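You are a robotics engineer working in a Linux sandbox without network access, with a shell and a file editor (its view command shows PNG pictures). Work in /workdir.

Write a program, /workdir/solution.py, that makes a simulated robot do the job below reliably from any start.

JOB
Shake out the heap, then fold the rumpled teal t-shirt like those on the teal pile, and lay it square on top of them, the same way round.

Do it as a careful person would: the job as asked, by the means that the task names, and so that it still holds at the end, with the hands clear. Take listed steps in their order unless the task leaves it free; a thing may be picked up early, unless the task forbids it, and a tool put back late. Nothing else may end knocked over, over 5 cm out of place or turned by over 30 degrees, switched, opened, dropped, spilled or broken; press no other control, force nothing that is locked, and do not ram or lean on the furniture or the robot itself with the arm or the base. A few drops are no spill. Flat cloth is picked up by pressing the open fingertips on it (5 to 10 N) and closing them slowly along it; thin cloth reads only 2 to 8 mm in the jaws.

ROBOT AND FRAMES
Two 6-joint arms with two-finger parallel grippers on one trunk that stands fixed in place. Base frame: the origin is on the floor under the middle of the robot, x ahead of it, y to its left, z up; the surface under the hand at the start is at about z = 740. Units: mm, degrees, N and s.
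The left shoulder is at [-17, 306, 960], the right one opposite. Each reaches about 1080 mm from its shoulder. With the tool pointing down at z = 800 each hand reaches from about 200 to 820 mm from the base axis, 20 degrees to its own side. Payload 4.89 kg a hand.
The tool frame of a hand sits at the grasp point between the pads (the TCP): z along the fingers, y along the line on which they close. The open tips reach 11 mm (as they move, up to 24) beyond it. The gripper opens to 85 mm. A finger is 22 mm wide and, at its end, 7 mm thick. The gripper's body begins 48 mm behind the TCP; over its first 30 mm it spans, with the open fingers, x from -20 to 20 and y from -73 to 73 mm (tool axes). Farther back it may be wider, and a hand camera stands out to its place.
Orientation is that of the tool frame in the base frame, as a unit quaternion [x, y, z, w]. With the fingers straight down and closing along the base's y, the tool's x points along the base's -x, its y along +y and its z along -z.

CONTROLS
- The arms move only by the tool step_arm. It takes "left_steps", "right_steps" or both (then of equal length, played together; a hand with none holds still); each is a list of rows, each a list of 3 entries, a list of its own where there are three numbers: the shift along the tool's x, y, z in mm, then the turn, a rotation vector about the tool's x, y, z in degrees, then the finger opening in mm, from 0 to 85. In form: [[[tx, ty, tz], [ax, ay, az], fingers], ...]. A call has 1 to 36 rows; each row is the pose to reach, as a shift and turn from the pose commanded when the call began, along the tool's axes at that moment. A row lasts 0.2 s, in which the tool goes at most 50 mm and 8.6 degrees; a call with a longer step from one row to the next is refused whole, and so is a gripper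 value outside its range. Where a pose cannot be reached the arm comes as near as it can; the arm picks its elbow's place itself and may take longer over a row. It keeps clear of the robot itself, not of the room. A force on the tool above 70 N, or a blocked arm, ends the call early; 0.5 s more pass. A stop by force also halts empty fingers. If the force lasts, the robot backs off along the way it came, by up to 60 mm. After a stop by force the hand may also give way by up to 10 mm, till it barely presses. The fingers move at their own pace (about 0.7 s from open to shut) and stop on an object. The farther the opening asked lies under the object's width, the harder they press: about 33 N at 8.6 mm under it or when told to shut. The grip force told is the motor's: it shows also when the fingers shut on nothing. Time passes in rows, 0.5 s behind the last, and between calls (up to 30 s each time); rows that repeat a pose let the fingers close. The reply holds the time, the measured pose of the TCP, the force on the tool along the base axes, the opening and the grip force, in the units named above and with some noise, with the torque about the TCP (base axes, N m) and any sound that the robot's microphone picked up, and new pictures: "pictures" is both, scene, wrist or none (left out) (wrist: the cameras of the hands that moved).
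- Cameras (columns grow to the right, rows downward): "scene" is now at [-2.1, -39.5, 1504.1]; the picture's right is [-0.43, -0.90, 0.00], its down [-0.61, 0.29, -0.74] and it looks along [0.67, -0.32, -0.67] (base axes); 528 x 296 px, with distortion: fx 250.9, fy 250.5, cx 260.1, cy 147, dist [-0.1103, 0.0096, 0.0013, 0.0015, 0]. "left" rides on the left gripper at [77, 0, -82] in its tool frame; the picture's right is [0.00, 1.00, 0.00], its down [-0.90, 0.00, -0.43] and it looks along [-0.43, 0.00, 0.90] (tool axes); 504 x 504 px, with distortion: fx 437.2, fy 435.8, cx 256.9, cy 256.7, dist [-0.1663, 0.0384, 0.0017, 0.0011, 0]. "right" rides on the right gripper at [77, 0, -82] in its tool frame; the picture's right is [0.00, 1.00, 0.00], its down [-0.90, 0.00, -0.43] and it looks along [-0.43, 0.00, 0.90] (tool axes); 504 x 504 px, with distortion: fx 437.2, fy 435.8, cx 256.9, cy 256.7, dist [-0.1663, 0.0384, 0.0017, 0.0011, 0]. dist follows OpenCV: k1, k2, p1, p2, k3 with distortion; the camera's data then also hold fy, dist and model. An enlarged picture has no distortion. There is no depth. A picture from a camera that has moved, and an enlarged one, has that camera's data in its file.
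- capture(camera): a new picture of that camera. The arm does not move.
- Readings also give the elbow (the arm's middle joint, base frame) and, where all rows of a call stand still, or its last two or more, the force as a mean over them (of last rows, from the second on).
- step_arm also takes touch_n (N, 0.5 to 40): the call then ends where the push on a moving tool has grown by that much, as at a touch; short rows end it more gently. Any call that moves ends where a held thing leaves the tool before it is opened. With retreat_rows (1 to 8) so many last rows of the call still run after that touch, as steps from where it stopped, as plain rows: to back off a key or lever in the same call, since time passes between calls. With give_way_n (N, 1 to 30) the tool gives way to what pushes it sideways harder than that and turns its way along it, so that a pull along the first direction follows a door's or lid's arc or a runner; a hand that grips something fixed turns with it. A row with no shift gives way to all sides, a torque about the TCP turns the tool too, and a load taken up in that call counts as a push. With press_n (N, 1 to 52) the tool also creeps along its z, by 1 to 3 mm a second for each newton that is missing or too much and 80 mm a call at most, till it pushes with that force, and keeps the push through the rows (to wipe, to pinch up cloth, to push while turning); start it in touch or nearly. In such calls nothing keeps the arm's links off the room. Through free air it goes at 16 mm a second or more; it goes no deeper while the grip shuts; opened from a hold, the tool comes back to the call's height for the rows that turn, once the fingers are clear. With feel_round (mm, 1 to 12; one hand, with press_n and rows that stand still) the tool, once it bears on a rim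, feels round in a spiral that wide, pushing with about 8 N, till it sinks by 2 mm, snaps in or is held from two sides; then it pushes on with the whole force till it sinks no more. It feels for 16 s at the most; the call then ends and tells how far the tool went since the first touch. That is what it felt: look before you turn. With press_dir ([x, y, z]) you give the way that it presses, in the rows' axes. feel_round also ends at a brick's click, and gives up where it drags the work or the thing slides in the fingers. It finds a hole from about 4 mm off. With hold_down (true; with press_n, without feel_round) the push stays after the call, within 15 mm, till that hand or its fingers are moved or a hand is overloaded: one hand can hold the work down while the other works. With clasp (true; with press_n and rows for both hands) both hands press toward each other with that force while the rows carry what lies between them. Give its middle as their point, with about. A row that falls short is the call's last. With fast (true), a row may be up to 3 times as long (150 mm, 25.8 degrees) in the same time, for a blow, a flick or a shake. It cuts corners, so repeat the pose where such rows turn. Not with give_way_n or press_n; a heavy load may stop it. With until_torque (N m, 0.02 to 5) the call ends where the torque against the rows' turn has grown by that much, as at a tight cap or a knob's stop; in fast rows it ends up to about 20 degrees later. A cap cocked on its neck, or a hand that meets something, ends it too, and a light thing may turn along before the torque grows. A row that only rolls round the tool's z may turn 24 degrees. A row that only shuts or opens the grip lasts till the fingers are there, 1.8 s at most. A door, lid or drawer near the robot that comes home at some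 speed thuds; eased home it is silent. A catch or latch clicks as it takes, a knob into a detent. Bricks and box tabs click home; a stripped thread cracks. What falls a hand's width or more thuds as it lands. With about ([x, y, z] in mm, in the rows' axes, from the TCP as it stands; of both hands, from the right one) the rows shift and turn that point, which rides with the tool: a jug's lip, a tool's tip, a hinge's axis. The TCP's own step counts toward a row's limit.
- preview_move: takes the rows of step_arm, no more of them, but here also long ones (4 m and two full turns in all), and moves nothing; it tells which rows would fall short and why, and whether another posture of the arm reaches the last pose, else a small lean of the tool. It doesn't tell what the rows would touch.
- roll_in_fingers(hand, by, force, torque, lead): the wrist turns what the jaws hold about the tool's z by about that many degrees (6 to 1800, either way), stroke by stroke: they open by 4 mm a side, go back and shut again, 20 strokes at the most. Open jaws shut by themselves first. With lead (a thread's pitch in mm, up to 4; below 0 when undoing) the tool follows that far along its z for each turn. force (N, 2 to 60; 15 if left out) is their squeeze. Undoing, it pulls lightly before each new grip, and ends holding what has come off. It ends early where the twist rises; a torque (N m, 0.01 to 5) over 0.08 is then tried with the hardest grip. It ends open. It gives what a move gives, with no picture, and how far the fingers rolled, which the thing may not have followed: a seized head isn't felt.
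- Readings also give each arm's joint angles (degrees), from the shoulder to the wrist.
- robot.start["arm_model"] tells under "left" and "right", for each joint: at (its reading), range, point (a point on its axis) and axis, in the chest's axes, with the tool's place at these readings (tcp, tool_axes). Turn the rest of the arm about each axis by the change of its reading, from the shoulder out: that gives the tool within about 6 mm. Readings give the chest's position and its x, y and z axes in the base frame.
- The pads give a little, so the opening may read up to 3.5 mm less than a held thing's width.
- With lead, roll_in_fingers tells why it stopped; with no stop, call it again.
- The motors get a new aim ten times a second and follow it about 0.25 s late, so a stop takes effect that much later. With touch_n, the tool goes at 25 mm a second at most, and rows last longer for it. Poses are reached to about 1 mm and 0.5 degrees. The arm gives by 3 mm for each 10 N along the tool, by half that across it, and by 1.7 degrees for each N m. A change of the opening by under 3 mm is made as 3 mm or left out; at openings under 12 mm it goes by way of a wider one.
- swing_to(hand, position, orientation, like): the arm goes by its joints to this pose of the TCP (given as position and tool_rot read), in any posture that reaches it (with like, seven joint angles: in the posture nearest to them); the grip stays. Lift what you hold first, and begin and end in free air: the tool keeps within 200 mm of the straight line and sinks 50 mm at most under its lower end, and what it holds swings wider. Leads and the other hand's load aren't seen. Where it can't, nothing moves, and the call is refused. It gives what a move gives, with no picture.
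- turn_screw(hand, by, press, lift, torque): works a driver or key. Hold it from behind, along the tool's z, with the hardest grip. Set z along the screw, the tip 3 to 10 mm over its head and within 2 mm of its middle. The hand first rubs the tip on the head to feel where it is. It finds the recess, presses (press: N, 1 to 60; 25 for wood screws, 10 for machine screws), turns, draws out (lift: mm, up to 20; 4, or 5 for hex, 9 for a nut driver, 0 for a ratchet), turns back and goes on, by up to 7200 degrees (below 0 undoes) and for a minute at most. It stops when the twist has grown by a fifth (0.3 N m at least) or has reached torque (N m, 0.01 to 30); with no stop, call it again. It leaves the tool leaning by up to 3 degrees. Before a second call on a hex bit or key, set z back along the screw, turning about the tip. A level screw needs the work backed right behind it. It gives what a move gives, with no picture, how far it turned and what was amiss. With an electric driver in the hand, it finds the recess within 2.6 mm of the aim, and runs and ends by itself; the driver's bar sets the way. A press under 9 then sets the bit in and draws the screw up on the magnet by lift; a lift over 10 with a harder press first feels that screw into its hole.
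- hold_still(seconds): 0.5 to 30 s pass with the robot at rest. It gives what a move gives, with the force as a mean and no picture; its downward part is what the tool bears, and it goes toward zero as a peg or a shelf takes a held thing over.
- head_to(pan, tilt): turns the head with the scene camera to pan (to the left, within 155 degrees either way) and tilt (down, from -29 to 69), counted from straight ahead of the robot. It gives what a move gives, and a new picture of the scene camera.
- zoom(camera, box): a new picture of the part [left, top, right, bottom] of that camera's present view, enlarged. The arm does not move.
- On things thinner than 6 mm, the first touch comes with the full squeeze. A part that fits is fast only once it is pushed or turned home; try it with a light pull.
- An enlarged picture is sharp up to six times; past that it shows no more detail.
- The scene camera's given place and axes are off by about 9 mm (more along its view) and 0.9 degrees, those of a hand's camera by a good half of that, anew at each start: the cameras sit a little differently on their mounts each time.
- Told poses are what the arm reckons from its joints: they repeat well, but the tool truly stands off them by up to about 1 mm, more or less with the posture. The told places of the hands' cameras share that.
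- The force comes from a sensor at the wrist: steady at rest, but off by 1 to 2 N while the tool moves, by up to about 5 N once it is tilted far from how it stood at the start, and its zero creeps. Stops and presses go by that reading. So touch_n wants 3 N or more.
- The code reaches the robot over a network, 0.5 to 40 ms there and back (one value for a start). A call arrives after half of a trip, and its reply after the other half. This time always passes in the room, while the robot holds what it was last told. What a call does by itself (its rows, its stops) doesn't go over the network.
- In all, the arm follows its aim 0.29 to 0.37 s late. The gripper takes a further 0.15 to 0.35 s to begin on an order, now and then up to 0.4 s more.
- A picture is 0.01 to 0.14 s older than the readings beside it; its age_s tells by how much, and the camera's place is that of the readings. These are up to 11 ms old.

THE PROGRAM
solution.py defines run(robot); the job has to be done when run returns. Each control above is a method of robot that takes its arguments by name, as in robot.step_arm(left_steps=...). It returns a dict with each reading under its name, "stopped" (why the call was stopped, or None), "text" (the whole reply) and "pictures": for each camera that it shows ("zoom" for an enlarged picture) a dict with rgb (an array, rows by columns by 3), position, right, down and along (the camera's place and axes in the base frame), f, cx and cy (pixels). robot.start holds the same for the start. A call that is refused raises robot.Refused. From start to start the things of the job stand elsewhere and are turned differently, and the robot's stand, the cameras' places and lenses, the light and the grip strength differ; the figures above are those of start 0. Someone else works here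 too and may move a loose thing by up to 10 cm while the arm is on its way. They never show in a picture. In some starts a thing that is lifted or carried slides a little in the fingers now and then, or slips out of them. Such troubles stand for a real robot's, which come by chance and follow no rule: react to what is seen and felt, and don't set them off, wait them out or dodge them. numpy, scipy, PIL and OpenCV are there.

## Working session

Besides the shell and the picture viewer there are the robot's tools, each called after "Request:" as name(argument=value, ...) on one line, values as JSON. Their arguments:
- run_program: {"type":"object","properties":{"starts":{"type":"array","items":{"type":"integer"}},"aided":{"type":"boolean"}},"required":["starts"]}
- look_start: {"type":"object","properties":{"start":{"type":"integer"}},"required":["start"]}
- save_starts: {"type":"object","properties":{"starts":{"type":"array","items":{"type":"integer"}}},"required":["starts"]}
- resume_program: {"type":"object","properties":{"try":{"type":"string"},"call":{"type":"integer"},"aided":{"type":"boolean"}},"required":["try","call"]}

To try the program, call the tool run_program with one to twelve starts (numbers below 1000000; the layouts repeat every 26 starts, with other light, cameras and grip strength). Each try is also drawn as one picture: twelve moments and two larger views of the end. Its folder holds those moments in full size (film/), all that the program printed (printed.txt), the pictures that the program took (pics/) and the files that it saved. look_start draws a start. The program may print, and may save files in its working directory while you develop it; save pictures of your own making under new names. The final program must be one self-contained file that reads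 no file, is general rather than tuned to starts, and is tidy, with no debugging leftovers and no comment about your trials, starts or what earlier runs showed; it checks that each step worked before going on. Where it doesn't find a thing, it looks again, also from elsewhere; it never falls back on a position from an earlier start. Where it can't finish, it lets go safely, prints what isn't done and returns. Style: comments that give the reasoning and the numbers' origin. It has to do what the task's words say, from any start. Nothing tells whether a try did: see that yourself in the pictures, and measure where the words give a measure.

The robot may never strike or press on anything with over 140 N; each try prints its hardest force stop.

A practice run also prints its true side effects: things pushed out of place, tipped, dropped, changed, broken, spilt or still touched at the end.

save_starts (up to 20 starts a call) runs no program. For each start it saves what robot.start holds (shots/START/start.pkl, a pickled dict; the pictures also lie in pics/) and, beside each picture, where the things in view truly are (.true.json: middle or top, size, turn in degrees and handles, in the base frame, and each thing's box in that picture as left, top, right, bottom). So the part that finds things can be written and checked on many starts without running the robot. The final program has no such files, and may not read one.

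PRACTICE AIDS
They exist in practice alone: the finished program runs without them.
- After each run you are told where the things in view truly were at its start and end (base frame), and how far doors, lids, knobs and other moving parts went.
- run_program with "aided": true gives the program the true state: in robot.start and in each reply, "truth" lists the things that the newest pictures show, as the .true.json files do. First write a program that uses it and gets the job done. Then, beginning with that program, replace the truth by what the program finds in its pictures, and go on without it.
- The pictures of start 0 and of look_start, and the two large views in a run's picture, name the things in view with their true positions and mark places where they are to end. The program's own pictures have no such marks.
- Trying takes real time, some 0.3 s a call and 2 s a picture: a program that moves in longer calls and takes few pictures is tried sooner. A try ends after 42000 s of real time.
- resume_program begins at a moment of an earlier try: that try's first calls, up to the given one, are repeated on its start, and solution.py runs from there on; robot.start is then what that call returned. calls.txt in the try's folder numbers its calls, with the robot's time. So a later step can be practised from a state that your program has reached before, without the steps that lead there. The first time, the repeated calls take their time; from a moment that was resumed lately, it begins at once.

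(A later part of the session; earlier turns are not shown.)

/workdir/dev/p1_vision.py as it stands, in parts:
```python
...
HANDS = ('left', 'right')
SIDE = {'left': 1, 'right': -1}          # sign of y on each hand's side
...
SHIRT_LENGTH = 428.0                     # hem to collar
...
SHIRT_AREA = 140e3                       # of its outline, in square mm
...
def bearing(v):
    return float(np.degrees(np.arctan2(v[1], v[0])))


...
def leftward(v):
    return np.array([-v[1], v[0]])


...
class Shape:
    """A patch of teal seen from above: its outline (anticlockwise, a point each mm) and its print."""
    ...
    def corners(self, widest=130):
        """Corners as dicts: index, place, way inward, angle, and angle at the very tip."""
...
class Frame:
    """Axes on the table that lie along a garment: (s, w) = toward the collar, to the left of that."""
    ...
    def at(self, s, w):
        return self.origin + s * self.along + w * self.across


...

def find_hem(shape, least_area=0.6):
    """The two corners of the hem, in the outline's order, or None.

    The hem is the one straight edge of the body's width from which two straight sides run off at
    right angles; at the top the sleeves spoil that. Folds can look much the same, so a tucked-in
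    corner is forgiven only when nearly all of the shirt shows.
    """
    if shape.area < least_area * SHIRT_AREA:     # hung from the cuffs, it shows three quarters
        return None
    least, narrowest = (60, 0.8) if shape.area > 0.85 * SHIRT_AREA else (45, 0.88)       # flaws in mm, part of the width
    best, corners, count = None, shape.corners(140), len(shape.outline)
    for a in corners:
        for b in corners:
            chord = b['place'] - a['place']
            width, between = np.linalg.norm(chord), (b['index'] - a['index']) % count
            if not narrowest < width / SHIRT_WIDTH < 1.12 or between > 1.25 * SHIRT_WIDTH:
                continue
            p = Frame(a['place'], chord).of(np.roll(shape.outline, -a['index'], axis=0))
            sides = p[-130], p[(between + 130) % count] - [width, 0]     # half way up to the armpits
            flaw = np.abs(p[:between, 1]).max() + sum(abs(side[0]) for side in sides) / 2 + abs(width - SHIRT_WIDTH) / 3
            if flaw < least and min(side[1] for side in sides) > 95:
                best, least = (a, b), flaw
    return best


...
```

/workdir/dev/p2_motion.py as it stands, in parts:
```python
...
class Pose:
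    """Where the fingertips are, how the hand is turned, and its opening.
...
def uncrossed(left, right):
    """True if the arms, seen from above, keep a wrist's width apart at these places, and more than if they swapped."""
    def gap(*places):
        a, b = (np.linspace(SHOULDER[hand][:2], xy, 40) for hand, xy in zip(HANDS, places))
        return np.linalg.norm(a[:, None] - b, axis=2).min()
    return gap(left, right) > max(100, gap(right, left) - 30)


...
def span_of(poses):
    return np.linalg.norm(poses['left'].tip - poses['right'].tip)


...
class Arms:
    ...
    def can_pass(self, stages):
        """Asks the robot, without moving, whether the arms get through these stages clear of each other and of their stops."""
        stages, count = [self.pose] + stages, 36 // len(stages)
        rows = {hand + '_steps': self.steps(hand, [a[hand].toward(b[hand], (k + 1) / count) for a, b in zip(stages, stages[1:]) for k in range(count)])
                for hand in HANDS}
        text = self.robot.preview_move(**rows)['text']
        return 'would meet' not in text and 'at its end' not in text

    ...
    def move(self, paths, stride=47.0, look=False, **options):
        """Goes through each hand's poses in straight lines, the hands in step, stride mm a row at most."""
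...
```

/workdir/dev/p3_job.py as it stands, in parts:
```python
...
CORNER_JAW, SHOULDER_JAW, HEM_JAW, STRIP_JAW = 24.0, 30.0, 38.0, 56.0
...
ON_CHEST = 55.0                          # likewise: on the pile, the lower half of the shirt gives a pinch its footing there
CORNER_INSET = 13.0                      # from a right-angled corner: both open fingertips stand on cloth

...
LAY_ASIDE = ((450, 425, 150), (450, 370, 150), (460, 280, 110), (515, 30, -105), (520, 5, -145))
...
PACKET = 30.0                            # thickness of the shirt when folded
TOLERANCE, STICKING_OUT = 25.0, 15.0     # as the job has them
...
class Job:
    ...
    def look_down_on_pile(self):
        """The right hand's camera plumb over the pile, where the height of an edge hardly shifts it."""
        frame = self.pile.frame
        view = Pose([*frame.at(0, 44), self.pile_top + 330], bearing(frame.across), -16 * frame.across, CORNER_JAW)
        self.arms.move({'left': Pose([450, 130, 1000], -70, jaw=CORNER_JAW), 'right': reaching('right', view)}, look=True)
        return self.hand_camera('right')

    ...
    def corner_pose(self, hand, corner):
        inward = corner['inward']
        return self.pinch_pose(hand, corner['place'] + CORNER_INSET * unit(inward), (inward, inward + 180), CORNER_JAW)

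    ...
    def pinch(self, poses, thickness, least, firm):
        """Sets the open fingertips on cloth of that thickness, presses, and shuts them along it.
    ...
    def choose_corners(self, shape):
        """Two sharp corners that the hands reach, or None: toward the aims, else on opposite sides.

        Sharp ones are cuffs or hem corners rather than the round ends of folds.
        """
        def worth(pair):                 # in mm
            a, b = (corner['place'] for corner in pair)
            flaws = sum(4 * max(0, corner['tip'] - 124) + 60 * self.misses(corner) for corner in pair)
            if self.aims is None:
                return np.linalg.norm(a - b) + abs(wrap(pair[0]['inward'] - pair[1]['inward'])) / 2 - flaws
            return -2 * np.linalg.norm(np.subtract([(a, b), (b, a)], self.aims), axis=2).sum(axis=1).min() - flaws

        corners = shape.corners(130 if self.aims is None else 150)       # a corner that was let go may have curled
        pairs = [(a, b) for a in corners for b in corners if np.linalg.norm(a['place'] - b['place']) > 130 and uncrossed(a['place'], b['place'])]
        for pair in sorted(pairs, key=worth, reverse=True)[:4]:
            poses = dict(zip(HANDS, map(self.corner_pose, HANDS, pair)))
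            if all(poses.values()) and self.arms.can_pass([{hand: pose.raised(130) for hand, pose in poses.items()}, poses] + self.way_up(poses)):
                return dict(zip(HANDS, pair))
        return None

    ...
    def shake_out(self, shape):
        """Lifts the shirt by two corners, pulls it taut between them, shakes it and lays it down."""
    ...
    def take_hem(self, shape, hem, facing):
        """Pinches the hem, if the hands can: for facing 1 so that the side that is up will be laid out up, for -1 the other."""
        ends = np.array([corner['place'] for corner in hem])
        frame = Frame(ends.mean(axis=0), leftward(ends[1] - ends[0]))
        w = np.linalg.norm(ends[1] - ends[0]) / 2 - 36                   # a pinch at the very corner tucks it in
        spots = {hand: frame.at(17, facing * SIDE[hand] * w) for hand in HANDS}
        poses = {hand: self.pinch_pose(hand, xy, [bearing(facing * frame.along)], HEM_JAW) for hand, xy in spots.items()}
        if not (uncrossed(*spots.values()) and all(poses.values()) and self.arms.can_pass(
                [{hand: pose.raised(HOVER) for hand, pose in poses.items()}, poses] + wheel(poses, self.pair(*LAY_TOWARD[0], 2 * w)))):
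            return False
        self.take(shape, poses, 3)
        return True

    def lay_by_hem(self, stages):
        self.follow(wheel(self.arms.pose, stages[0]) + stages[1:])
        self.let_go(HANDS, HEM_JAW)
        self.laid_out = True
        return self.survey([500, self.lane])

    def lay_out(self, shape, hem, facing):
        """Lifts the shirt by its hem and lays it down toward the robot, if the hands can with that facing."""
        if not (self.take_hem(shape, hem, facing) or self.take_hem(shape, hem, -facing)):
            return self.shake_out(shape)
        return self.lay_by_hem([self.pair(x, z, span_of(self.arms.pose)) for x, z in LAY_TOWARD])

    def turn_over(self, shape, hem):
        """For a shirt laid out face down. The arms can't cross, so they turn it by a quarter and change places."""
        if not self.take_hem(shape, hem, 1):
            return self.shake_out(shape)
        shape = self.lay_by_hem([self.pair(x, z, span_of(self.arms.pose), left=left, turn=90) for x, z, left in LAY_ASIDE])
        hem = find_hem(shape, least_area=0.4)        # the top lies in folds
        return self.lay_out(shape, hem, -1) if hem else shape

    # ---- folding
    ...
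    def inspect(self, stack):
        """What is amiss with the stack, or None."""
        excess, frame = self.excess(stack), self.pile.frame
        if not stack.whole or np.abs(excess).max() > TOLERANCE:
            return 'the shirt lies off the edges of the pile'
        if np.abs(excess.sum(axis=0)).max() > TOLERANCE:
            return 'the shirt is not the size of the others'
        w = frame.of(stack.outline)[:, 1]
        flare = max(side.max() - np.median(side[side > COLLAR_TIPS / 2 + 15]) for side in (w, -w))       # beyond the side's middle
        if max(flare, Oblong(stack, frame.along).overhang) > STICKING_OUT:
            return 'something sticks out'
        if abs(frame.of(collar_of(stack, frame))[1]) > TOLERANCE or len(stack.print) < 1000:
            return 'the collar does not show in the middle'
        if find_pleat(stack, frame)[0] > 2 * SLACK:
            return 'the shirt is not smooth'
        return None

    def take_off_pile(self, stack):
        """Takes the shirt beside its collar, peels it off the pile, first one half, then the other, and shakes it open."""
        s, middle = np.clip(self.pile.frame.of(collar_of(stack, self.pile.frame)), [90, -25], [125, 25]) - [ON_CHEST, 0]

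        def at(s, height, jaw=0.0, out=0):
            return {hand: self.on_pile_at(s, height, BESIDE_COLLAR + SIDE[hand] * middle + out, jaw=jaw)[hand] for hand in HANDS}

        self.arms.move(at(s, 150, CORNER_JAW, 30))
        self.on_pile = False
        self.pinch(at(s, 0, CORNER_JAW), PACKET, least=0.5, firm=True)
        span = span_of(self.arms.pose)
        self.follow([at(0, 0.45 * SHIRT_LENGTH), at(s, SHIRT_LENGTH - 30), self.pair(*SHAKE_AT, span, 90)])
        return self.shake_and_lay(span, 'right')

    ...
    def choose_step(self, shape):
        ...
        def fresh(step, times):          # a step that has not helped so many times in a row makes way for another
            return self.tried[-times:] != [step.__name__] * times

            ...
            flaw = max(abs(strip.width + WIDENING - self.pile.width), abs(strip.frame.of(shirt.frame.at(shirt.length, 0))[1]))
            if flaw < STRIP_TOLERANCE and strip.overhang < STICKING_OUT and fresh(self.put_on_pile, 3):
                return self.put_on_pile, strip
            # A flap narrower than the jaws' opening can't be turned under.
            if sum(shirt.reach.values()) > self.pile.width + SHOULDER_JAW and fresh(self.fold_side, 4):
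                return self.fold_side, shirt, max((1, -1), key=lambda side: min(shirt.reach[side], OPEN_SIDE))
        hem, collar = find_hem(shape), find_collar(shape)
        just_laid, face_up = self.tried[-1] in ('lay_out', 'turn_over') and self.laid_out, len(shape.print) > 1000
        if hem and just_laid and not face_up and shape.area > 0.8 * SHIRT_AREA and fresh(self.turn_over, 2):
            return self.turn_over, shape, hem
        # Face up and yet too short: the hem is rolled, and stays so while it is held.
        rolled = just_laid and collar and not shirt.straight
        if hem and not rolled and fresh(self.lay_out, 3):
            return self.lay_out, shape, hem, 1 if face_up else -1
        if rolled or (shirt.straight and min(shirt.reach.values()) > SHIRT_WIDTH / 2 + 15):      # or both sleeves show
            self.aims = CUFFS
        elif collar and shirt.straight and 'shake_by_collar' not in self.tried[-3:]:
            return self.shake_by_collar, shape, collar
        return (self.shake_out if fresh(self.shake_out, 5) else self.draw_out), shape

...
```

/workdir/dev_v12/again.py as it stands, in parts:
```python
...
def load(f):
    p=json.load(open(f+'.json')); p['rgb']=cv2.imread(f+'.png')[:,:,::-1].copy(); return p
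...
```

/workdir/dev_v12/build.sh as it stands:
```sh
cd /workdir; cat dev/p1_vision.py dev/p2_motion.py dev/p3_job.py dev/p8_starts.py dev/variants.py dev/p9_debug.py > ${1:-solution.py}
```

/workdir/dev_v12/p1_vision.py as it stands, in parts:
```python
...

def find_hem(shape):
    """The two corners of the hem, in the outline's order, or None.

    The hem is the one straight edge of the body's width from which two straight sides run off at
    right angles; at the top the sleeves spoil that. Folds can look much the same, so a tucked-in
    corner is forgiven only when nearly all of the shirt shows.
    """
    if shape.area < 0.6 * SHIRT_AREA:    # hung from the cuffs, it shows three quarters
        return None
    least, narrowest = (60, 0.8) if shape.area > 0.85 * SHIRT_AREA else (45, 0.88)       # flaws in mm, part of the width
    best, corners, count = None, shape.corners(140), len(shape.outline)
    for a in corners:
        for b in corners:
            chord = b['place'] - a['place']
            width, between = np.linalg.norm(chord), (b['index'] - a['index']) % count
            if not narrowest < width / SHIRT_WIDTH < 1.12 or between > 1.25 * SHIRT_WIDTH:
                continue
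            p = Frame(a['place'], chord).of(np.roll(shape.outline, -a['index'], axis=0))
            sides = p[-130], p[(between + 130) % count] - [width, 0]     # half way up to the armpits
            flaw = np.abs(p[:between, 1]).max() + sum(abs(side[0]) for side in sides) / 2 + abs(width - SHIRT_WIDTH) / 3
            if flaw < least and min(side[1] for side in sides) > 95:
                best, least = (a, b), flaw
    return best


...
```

```bash
cd /workdir && python3 - <<'E'
def sub(path, old, new):
    s=open(path).read(); assert s.count(old)==1,(path,old,s.count(old)); open(path,'w').write(s.replace(old,new))
M,J,V,D='dev/p2_motion.py','dev/p3_job.py','dev/p1_vision.py','dev/p9_debug.py'
sub(J,"""        view = Pose([*frame.at(0, 44), self.pile_top + 330], bearing(frame.across), -16 * frame.across, CORNER_JAW)""",
"""        # This lean aims the part of the picture above the fingers straight down; it then takes in 250 mm or more.
        view = Pose([*frame.at(0, 51), self.pile_top + 330], bearing(frame.across), -13 * frame.across, CORNER_JAW)""")
sub(J,"if not stack.whole or np.abs(excess).max() > TOLERANCE:","if np.abs(excess).max() > TOLERANCE:")
sub(J,"""        self.arms.move(at(s, 150, CORNER_JAW, 30))""","""        self.arms.move(at(s, 150, STRIP_JAW, 30))""")
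sub(J,"self.pinch(at(s, 0, CORNER_JAW), PACKET, least=0.5, firm=True)","self.pinch(at(s, 0, STRIP_JAW), PACKET, least=0.5, firm=False)")
sub(V,"def find_hem(shape, least_area=0.6):","def find_hem(shape):")
sub(V,"    if shape.area < least_area * SHIRT_AREA:     # hung","    if shape.area < 0.6 * SHIRT_AREA:    # hung")
sub(V,"best, least = (a, b), flaw","best, least = (a['place'], b['place']), flaw")
sub(J,"""        ends = np.array([corner['place'] for corner in hem])
        frame = Frame(ends.mean(axis=0), leftward(ends[1] - ends[0]))
        w = np.linalg.norm(ends[1] - ends[0]) / 2 - 36                   # a pinch at the very corner tucks it in
        spots = {hand: frame.at(17, facing * SIDE[hand] * w) for hand in HANDS}
""","""        frame = Frame(np.mean(hem, axis=0), leftward(hem[1] - hem[0]))
        w = np.linalg.norm(hem[1] - hem[0]) / 2 - FROM_CORNER
        spots = {hand: frame.at(FROM_EDGE, facing * SIDE[hand] * w) for hand in HANDS}
""")
sub(J,"""CORNER_INSET = 13.0 ""","""FROM_EDGE, FROM_CORNER = 17.0, 36.0      # of a pinch on the hem: the whole finger is on cloth, and tucks no corner in
CORNER_INSET = 13.0 """)
sub(J,"""        if not self.take_hem(shape, hem, 1):
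            return self.shake_out(shape)
        shape = self.lay_by_hem([self.pair(x, z, span_of(self.arms.pose), left=left, turn=90) for x, z, left in LAY_ASIDE])
        hem = find_hem(shape, least_area=0.4)        # the top lies in folds
        return self.lay_out(shape, hem, -1) if hem else shape
""","""        if self.take_hem(shape, hem, 1):
            stages = [self.pair(x, z, span_of(self.arms.pose), left=left, turn=90) for x, z, left in LAY_ASIDE]
            shape = self.lay_by_hem(stages)
            # Should a corner have tucked itself in, the hem is where it was let go.
            hem = find_hem(shape) or [stages[-1][hand].tip[:2] - [SIDE[hand] * FROM_CORNER, FROM_EDGE] for hand in HANDS]
        return self.lay_out(shape, hem, -1)
""")
sub(J,"""        if hem and just_laid and not face_up and shape.area > 0.8 * SHIRT_AREA and fresh(self.turn_over, 2):
            return self.turn_over, shape, hem
        # Face up and yet too short: the hem is rolled, and stays so while it is held.
        rolled = just_laid and collar and not shirt.straight
        if hem and not rolled and fresh(self.lay_out, 3):
""","""        # Laid out and yet too short: the hem has rolled, as it does when the shirt is flipped, and stays so while it is held.
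        rolled = just_laid and (collar and not shirt.straight if face_up else np.ptp(shape.outline[:, 0]) < SHIRT_LENGTH - 17)
        if hem and not rolled and just_laid and not face_up and fresh(self.turn_over, 2):
            return self.turn_over, shape, hem
        if hem and not rolled and fresh(self.lay_out, 3):
""")
sub(J,"""        corners = shape.corners(130 if self.aims is None else 150)       # a corner that was let go may have curled
        pairs = [(a, b) for a in corners for b in corners if np.linalg.norm(a['place'] - b['place']) > 130 and uncrossed(a['place'], b['place'])]
        for pair in sorted(pairs, key=worth, reverse=True)[:4]:
            poses = dict(zip(HANDS, map(self.corner_pose, HANDS, pair)))
            if all(poses.values()) and self.arms.can_pass(""","""        corners = shape.corners(130 if self.aims is None else 150)       # a corner that was let go may have curled
        left, right = ([corner for corner in corners if self.corner_pose(hand, corner)] for hand in HANDS)
        pairs = [(a, b) for a in left for b in right if np.linalg.norm(a['place'] - b['place']) > 130 and uncrossed(a['place'], b['place'])]
        for pair in sorted(pairs, key=worth, reverse=True)[:4]:
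            poses = dict(zip(HANDS, map(self.corner_pose, HANDS, pair)))
            if self.arms.can_pass(""")
E
sh dev/build.sh; cat > /tmp/c.py <<'E'
import pickle,sys,numpy as np,importlib.util,types
sp=importlib.util.spec_from_file_location('sol','/workdir/solution.py'); S=importlib.util.module_from_spec(sp); sp.loader.exec_module(S)
s=S.Shape(*pickle.load(open('/workdir/runs/039_start254/shape07.pkl','rb')))
job=S.Job.__new__(S.Job)
for c in s.corners(150): print(c['place'].round(),round(c['inward']),round(c['tip']),[ (lambda p: p and p.v.round().tolist())(job.corner_pose(h,c)) for h in S.HANDS])
E
python3 /tmp/c.py;  python3 dev/story.py view/a.png runs/039_start263 2 && python3 dev/story.py view/b.png runs/039_start265 2 && python3 dev/story.py view/c.png runs/039_start260 2
```

```text
[ 848. -100.] 125 107 [None, None]
[856. -34.] -176 151 [None, None]
[814. 329.] -179 135 [[801.0, 329.0, 740.0, 1.0, 0.0, 0.0, 24.0], None]
[756. 360.] -106 160 [[752.0, 348.0, 740.0, -106.0, -0.0, -0.0, 24.0], [754.0, 353.0, 746.0, -106.0, 10.0, 35.0, 24.0]]
[608. 300.] -46 111 [[617.0, 290.0, 740.0, -46.0, 0.0, -0.0, 24.0], [617.0, 290.0, 740.0, -46.0, 0.0, -0.0, 24.0]]
[547. 217.] -29 122 [[558.0, 210.0, 740.0, -29.0, 0.0, -0.0, 24.0], [558.0, 210.0, 740.0, -29.0, 0.0, -0.0, 24.0]]
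[531. -11.] 52 129 [[539.0, -1.0, 740.0, 52.0, 0.0, 0.0, 24.0], [539.0, -1.0, 740.0, 52.0, 0.0, 0.0, 24.0]]
[620. -12.] 125 124 [[613.0, -1.0, 740.0, 125.0, -0.0, 0.0, 24.0], [613.0, -1.0, 740.0, 125.0, -0.0, 0.0, 24.0]]
```

View /workdir/view/a.png

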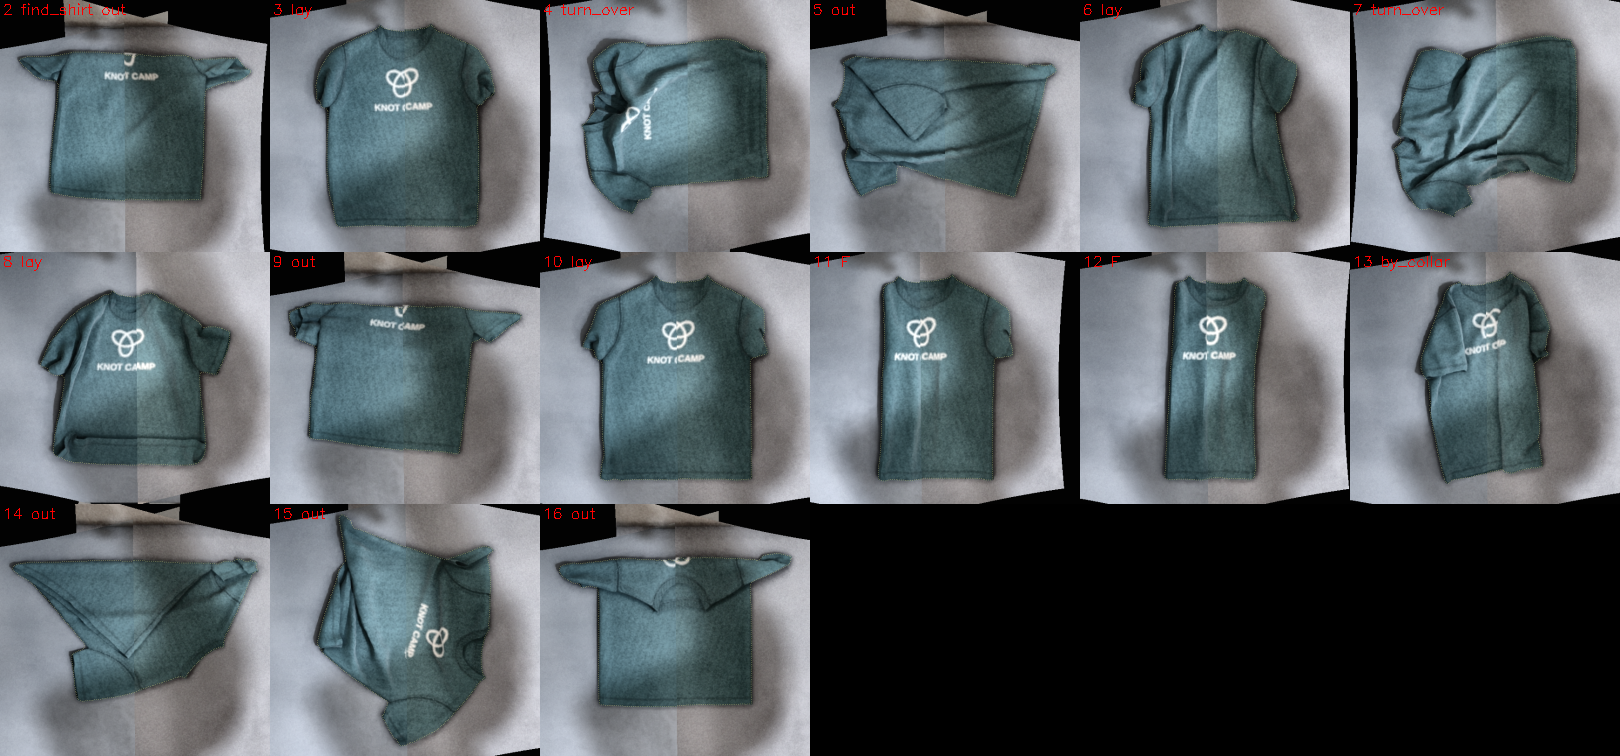

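View /workdir/view/b.png

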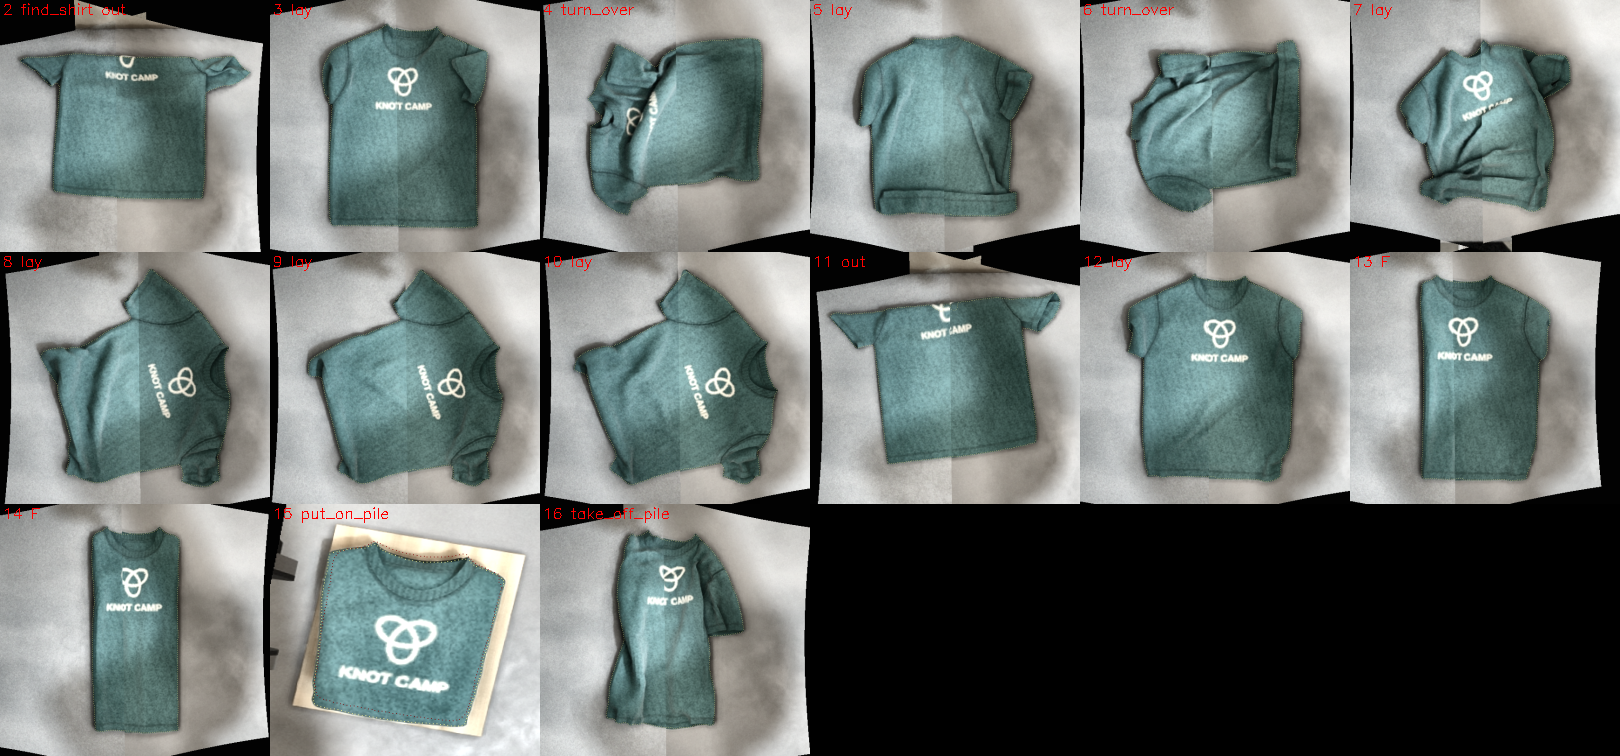

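View /workdir/view/c.png

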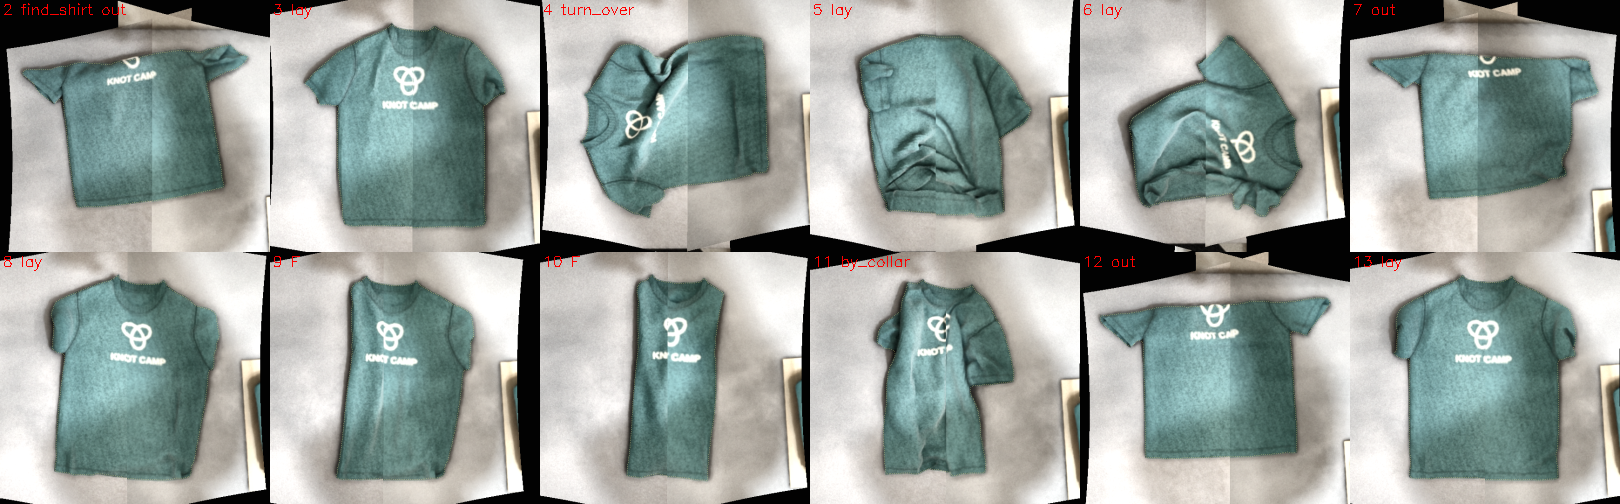

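```bash
cd /workdir && ls dev && cat dev/variants.py && cat dev/build.sh dev/final.sh && wc -l dev/p1_vision.py dev/p2_motion.py dev/p3_job.py dev/p4_run.py
```

```text
again.py
base.py
bite.py
build.sh
calib.py
closing.py
cuffs.py
decide.py
e1.py
e2.py
e3.py
e4.py
e5.py
final.sh
fing.py
fk.py
heaps.py
hembite.py
hemhalf.py
hems.py
jam_cases.py
judge.py
mock.py
mont.py
p1_vision.py
p2_motion.py
p3_job.py
p4_run.py
p7_piles.py
p7_states.py
p8_starts.py
p9_debug.py
p9_grid.py
p9_probe.py
p9_resume.py
p9_smooth.py
probe.py
reinspect.py
relief.py
roc.py
seq.sh
sheet.py
stacks.py
state.py
story.py
stripbite.py
strips.py
t1.py
variants.py
vis.py
widen.py
x1.py
x_cases.py
x_jam.py
xb.sh
VARIANTS = {k: dict(cap=480, redo=k % 3 > 0, refold=k % 3 == 0, turn=True, stop=True, watch=False) for k in range(26)}
cd /workdir; cat dev/p1_vision.py dev/p2_motion.py dev/p3_job.py dev/p8_starts.py dev/variants.py dev/p9_debug.py > ${1:-solution.py}
cd /workdir; cat dev/p1_vision.py dev/p2_motion.py dev/p3_job.py dev/p4_run.py > ${1:-solution.py}
  391 dev/p1_vision.py
  194 dev/p2_motion.py
  690 dev/p3_job.py
    5 dev/p4_run.py
 1280 total
```

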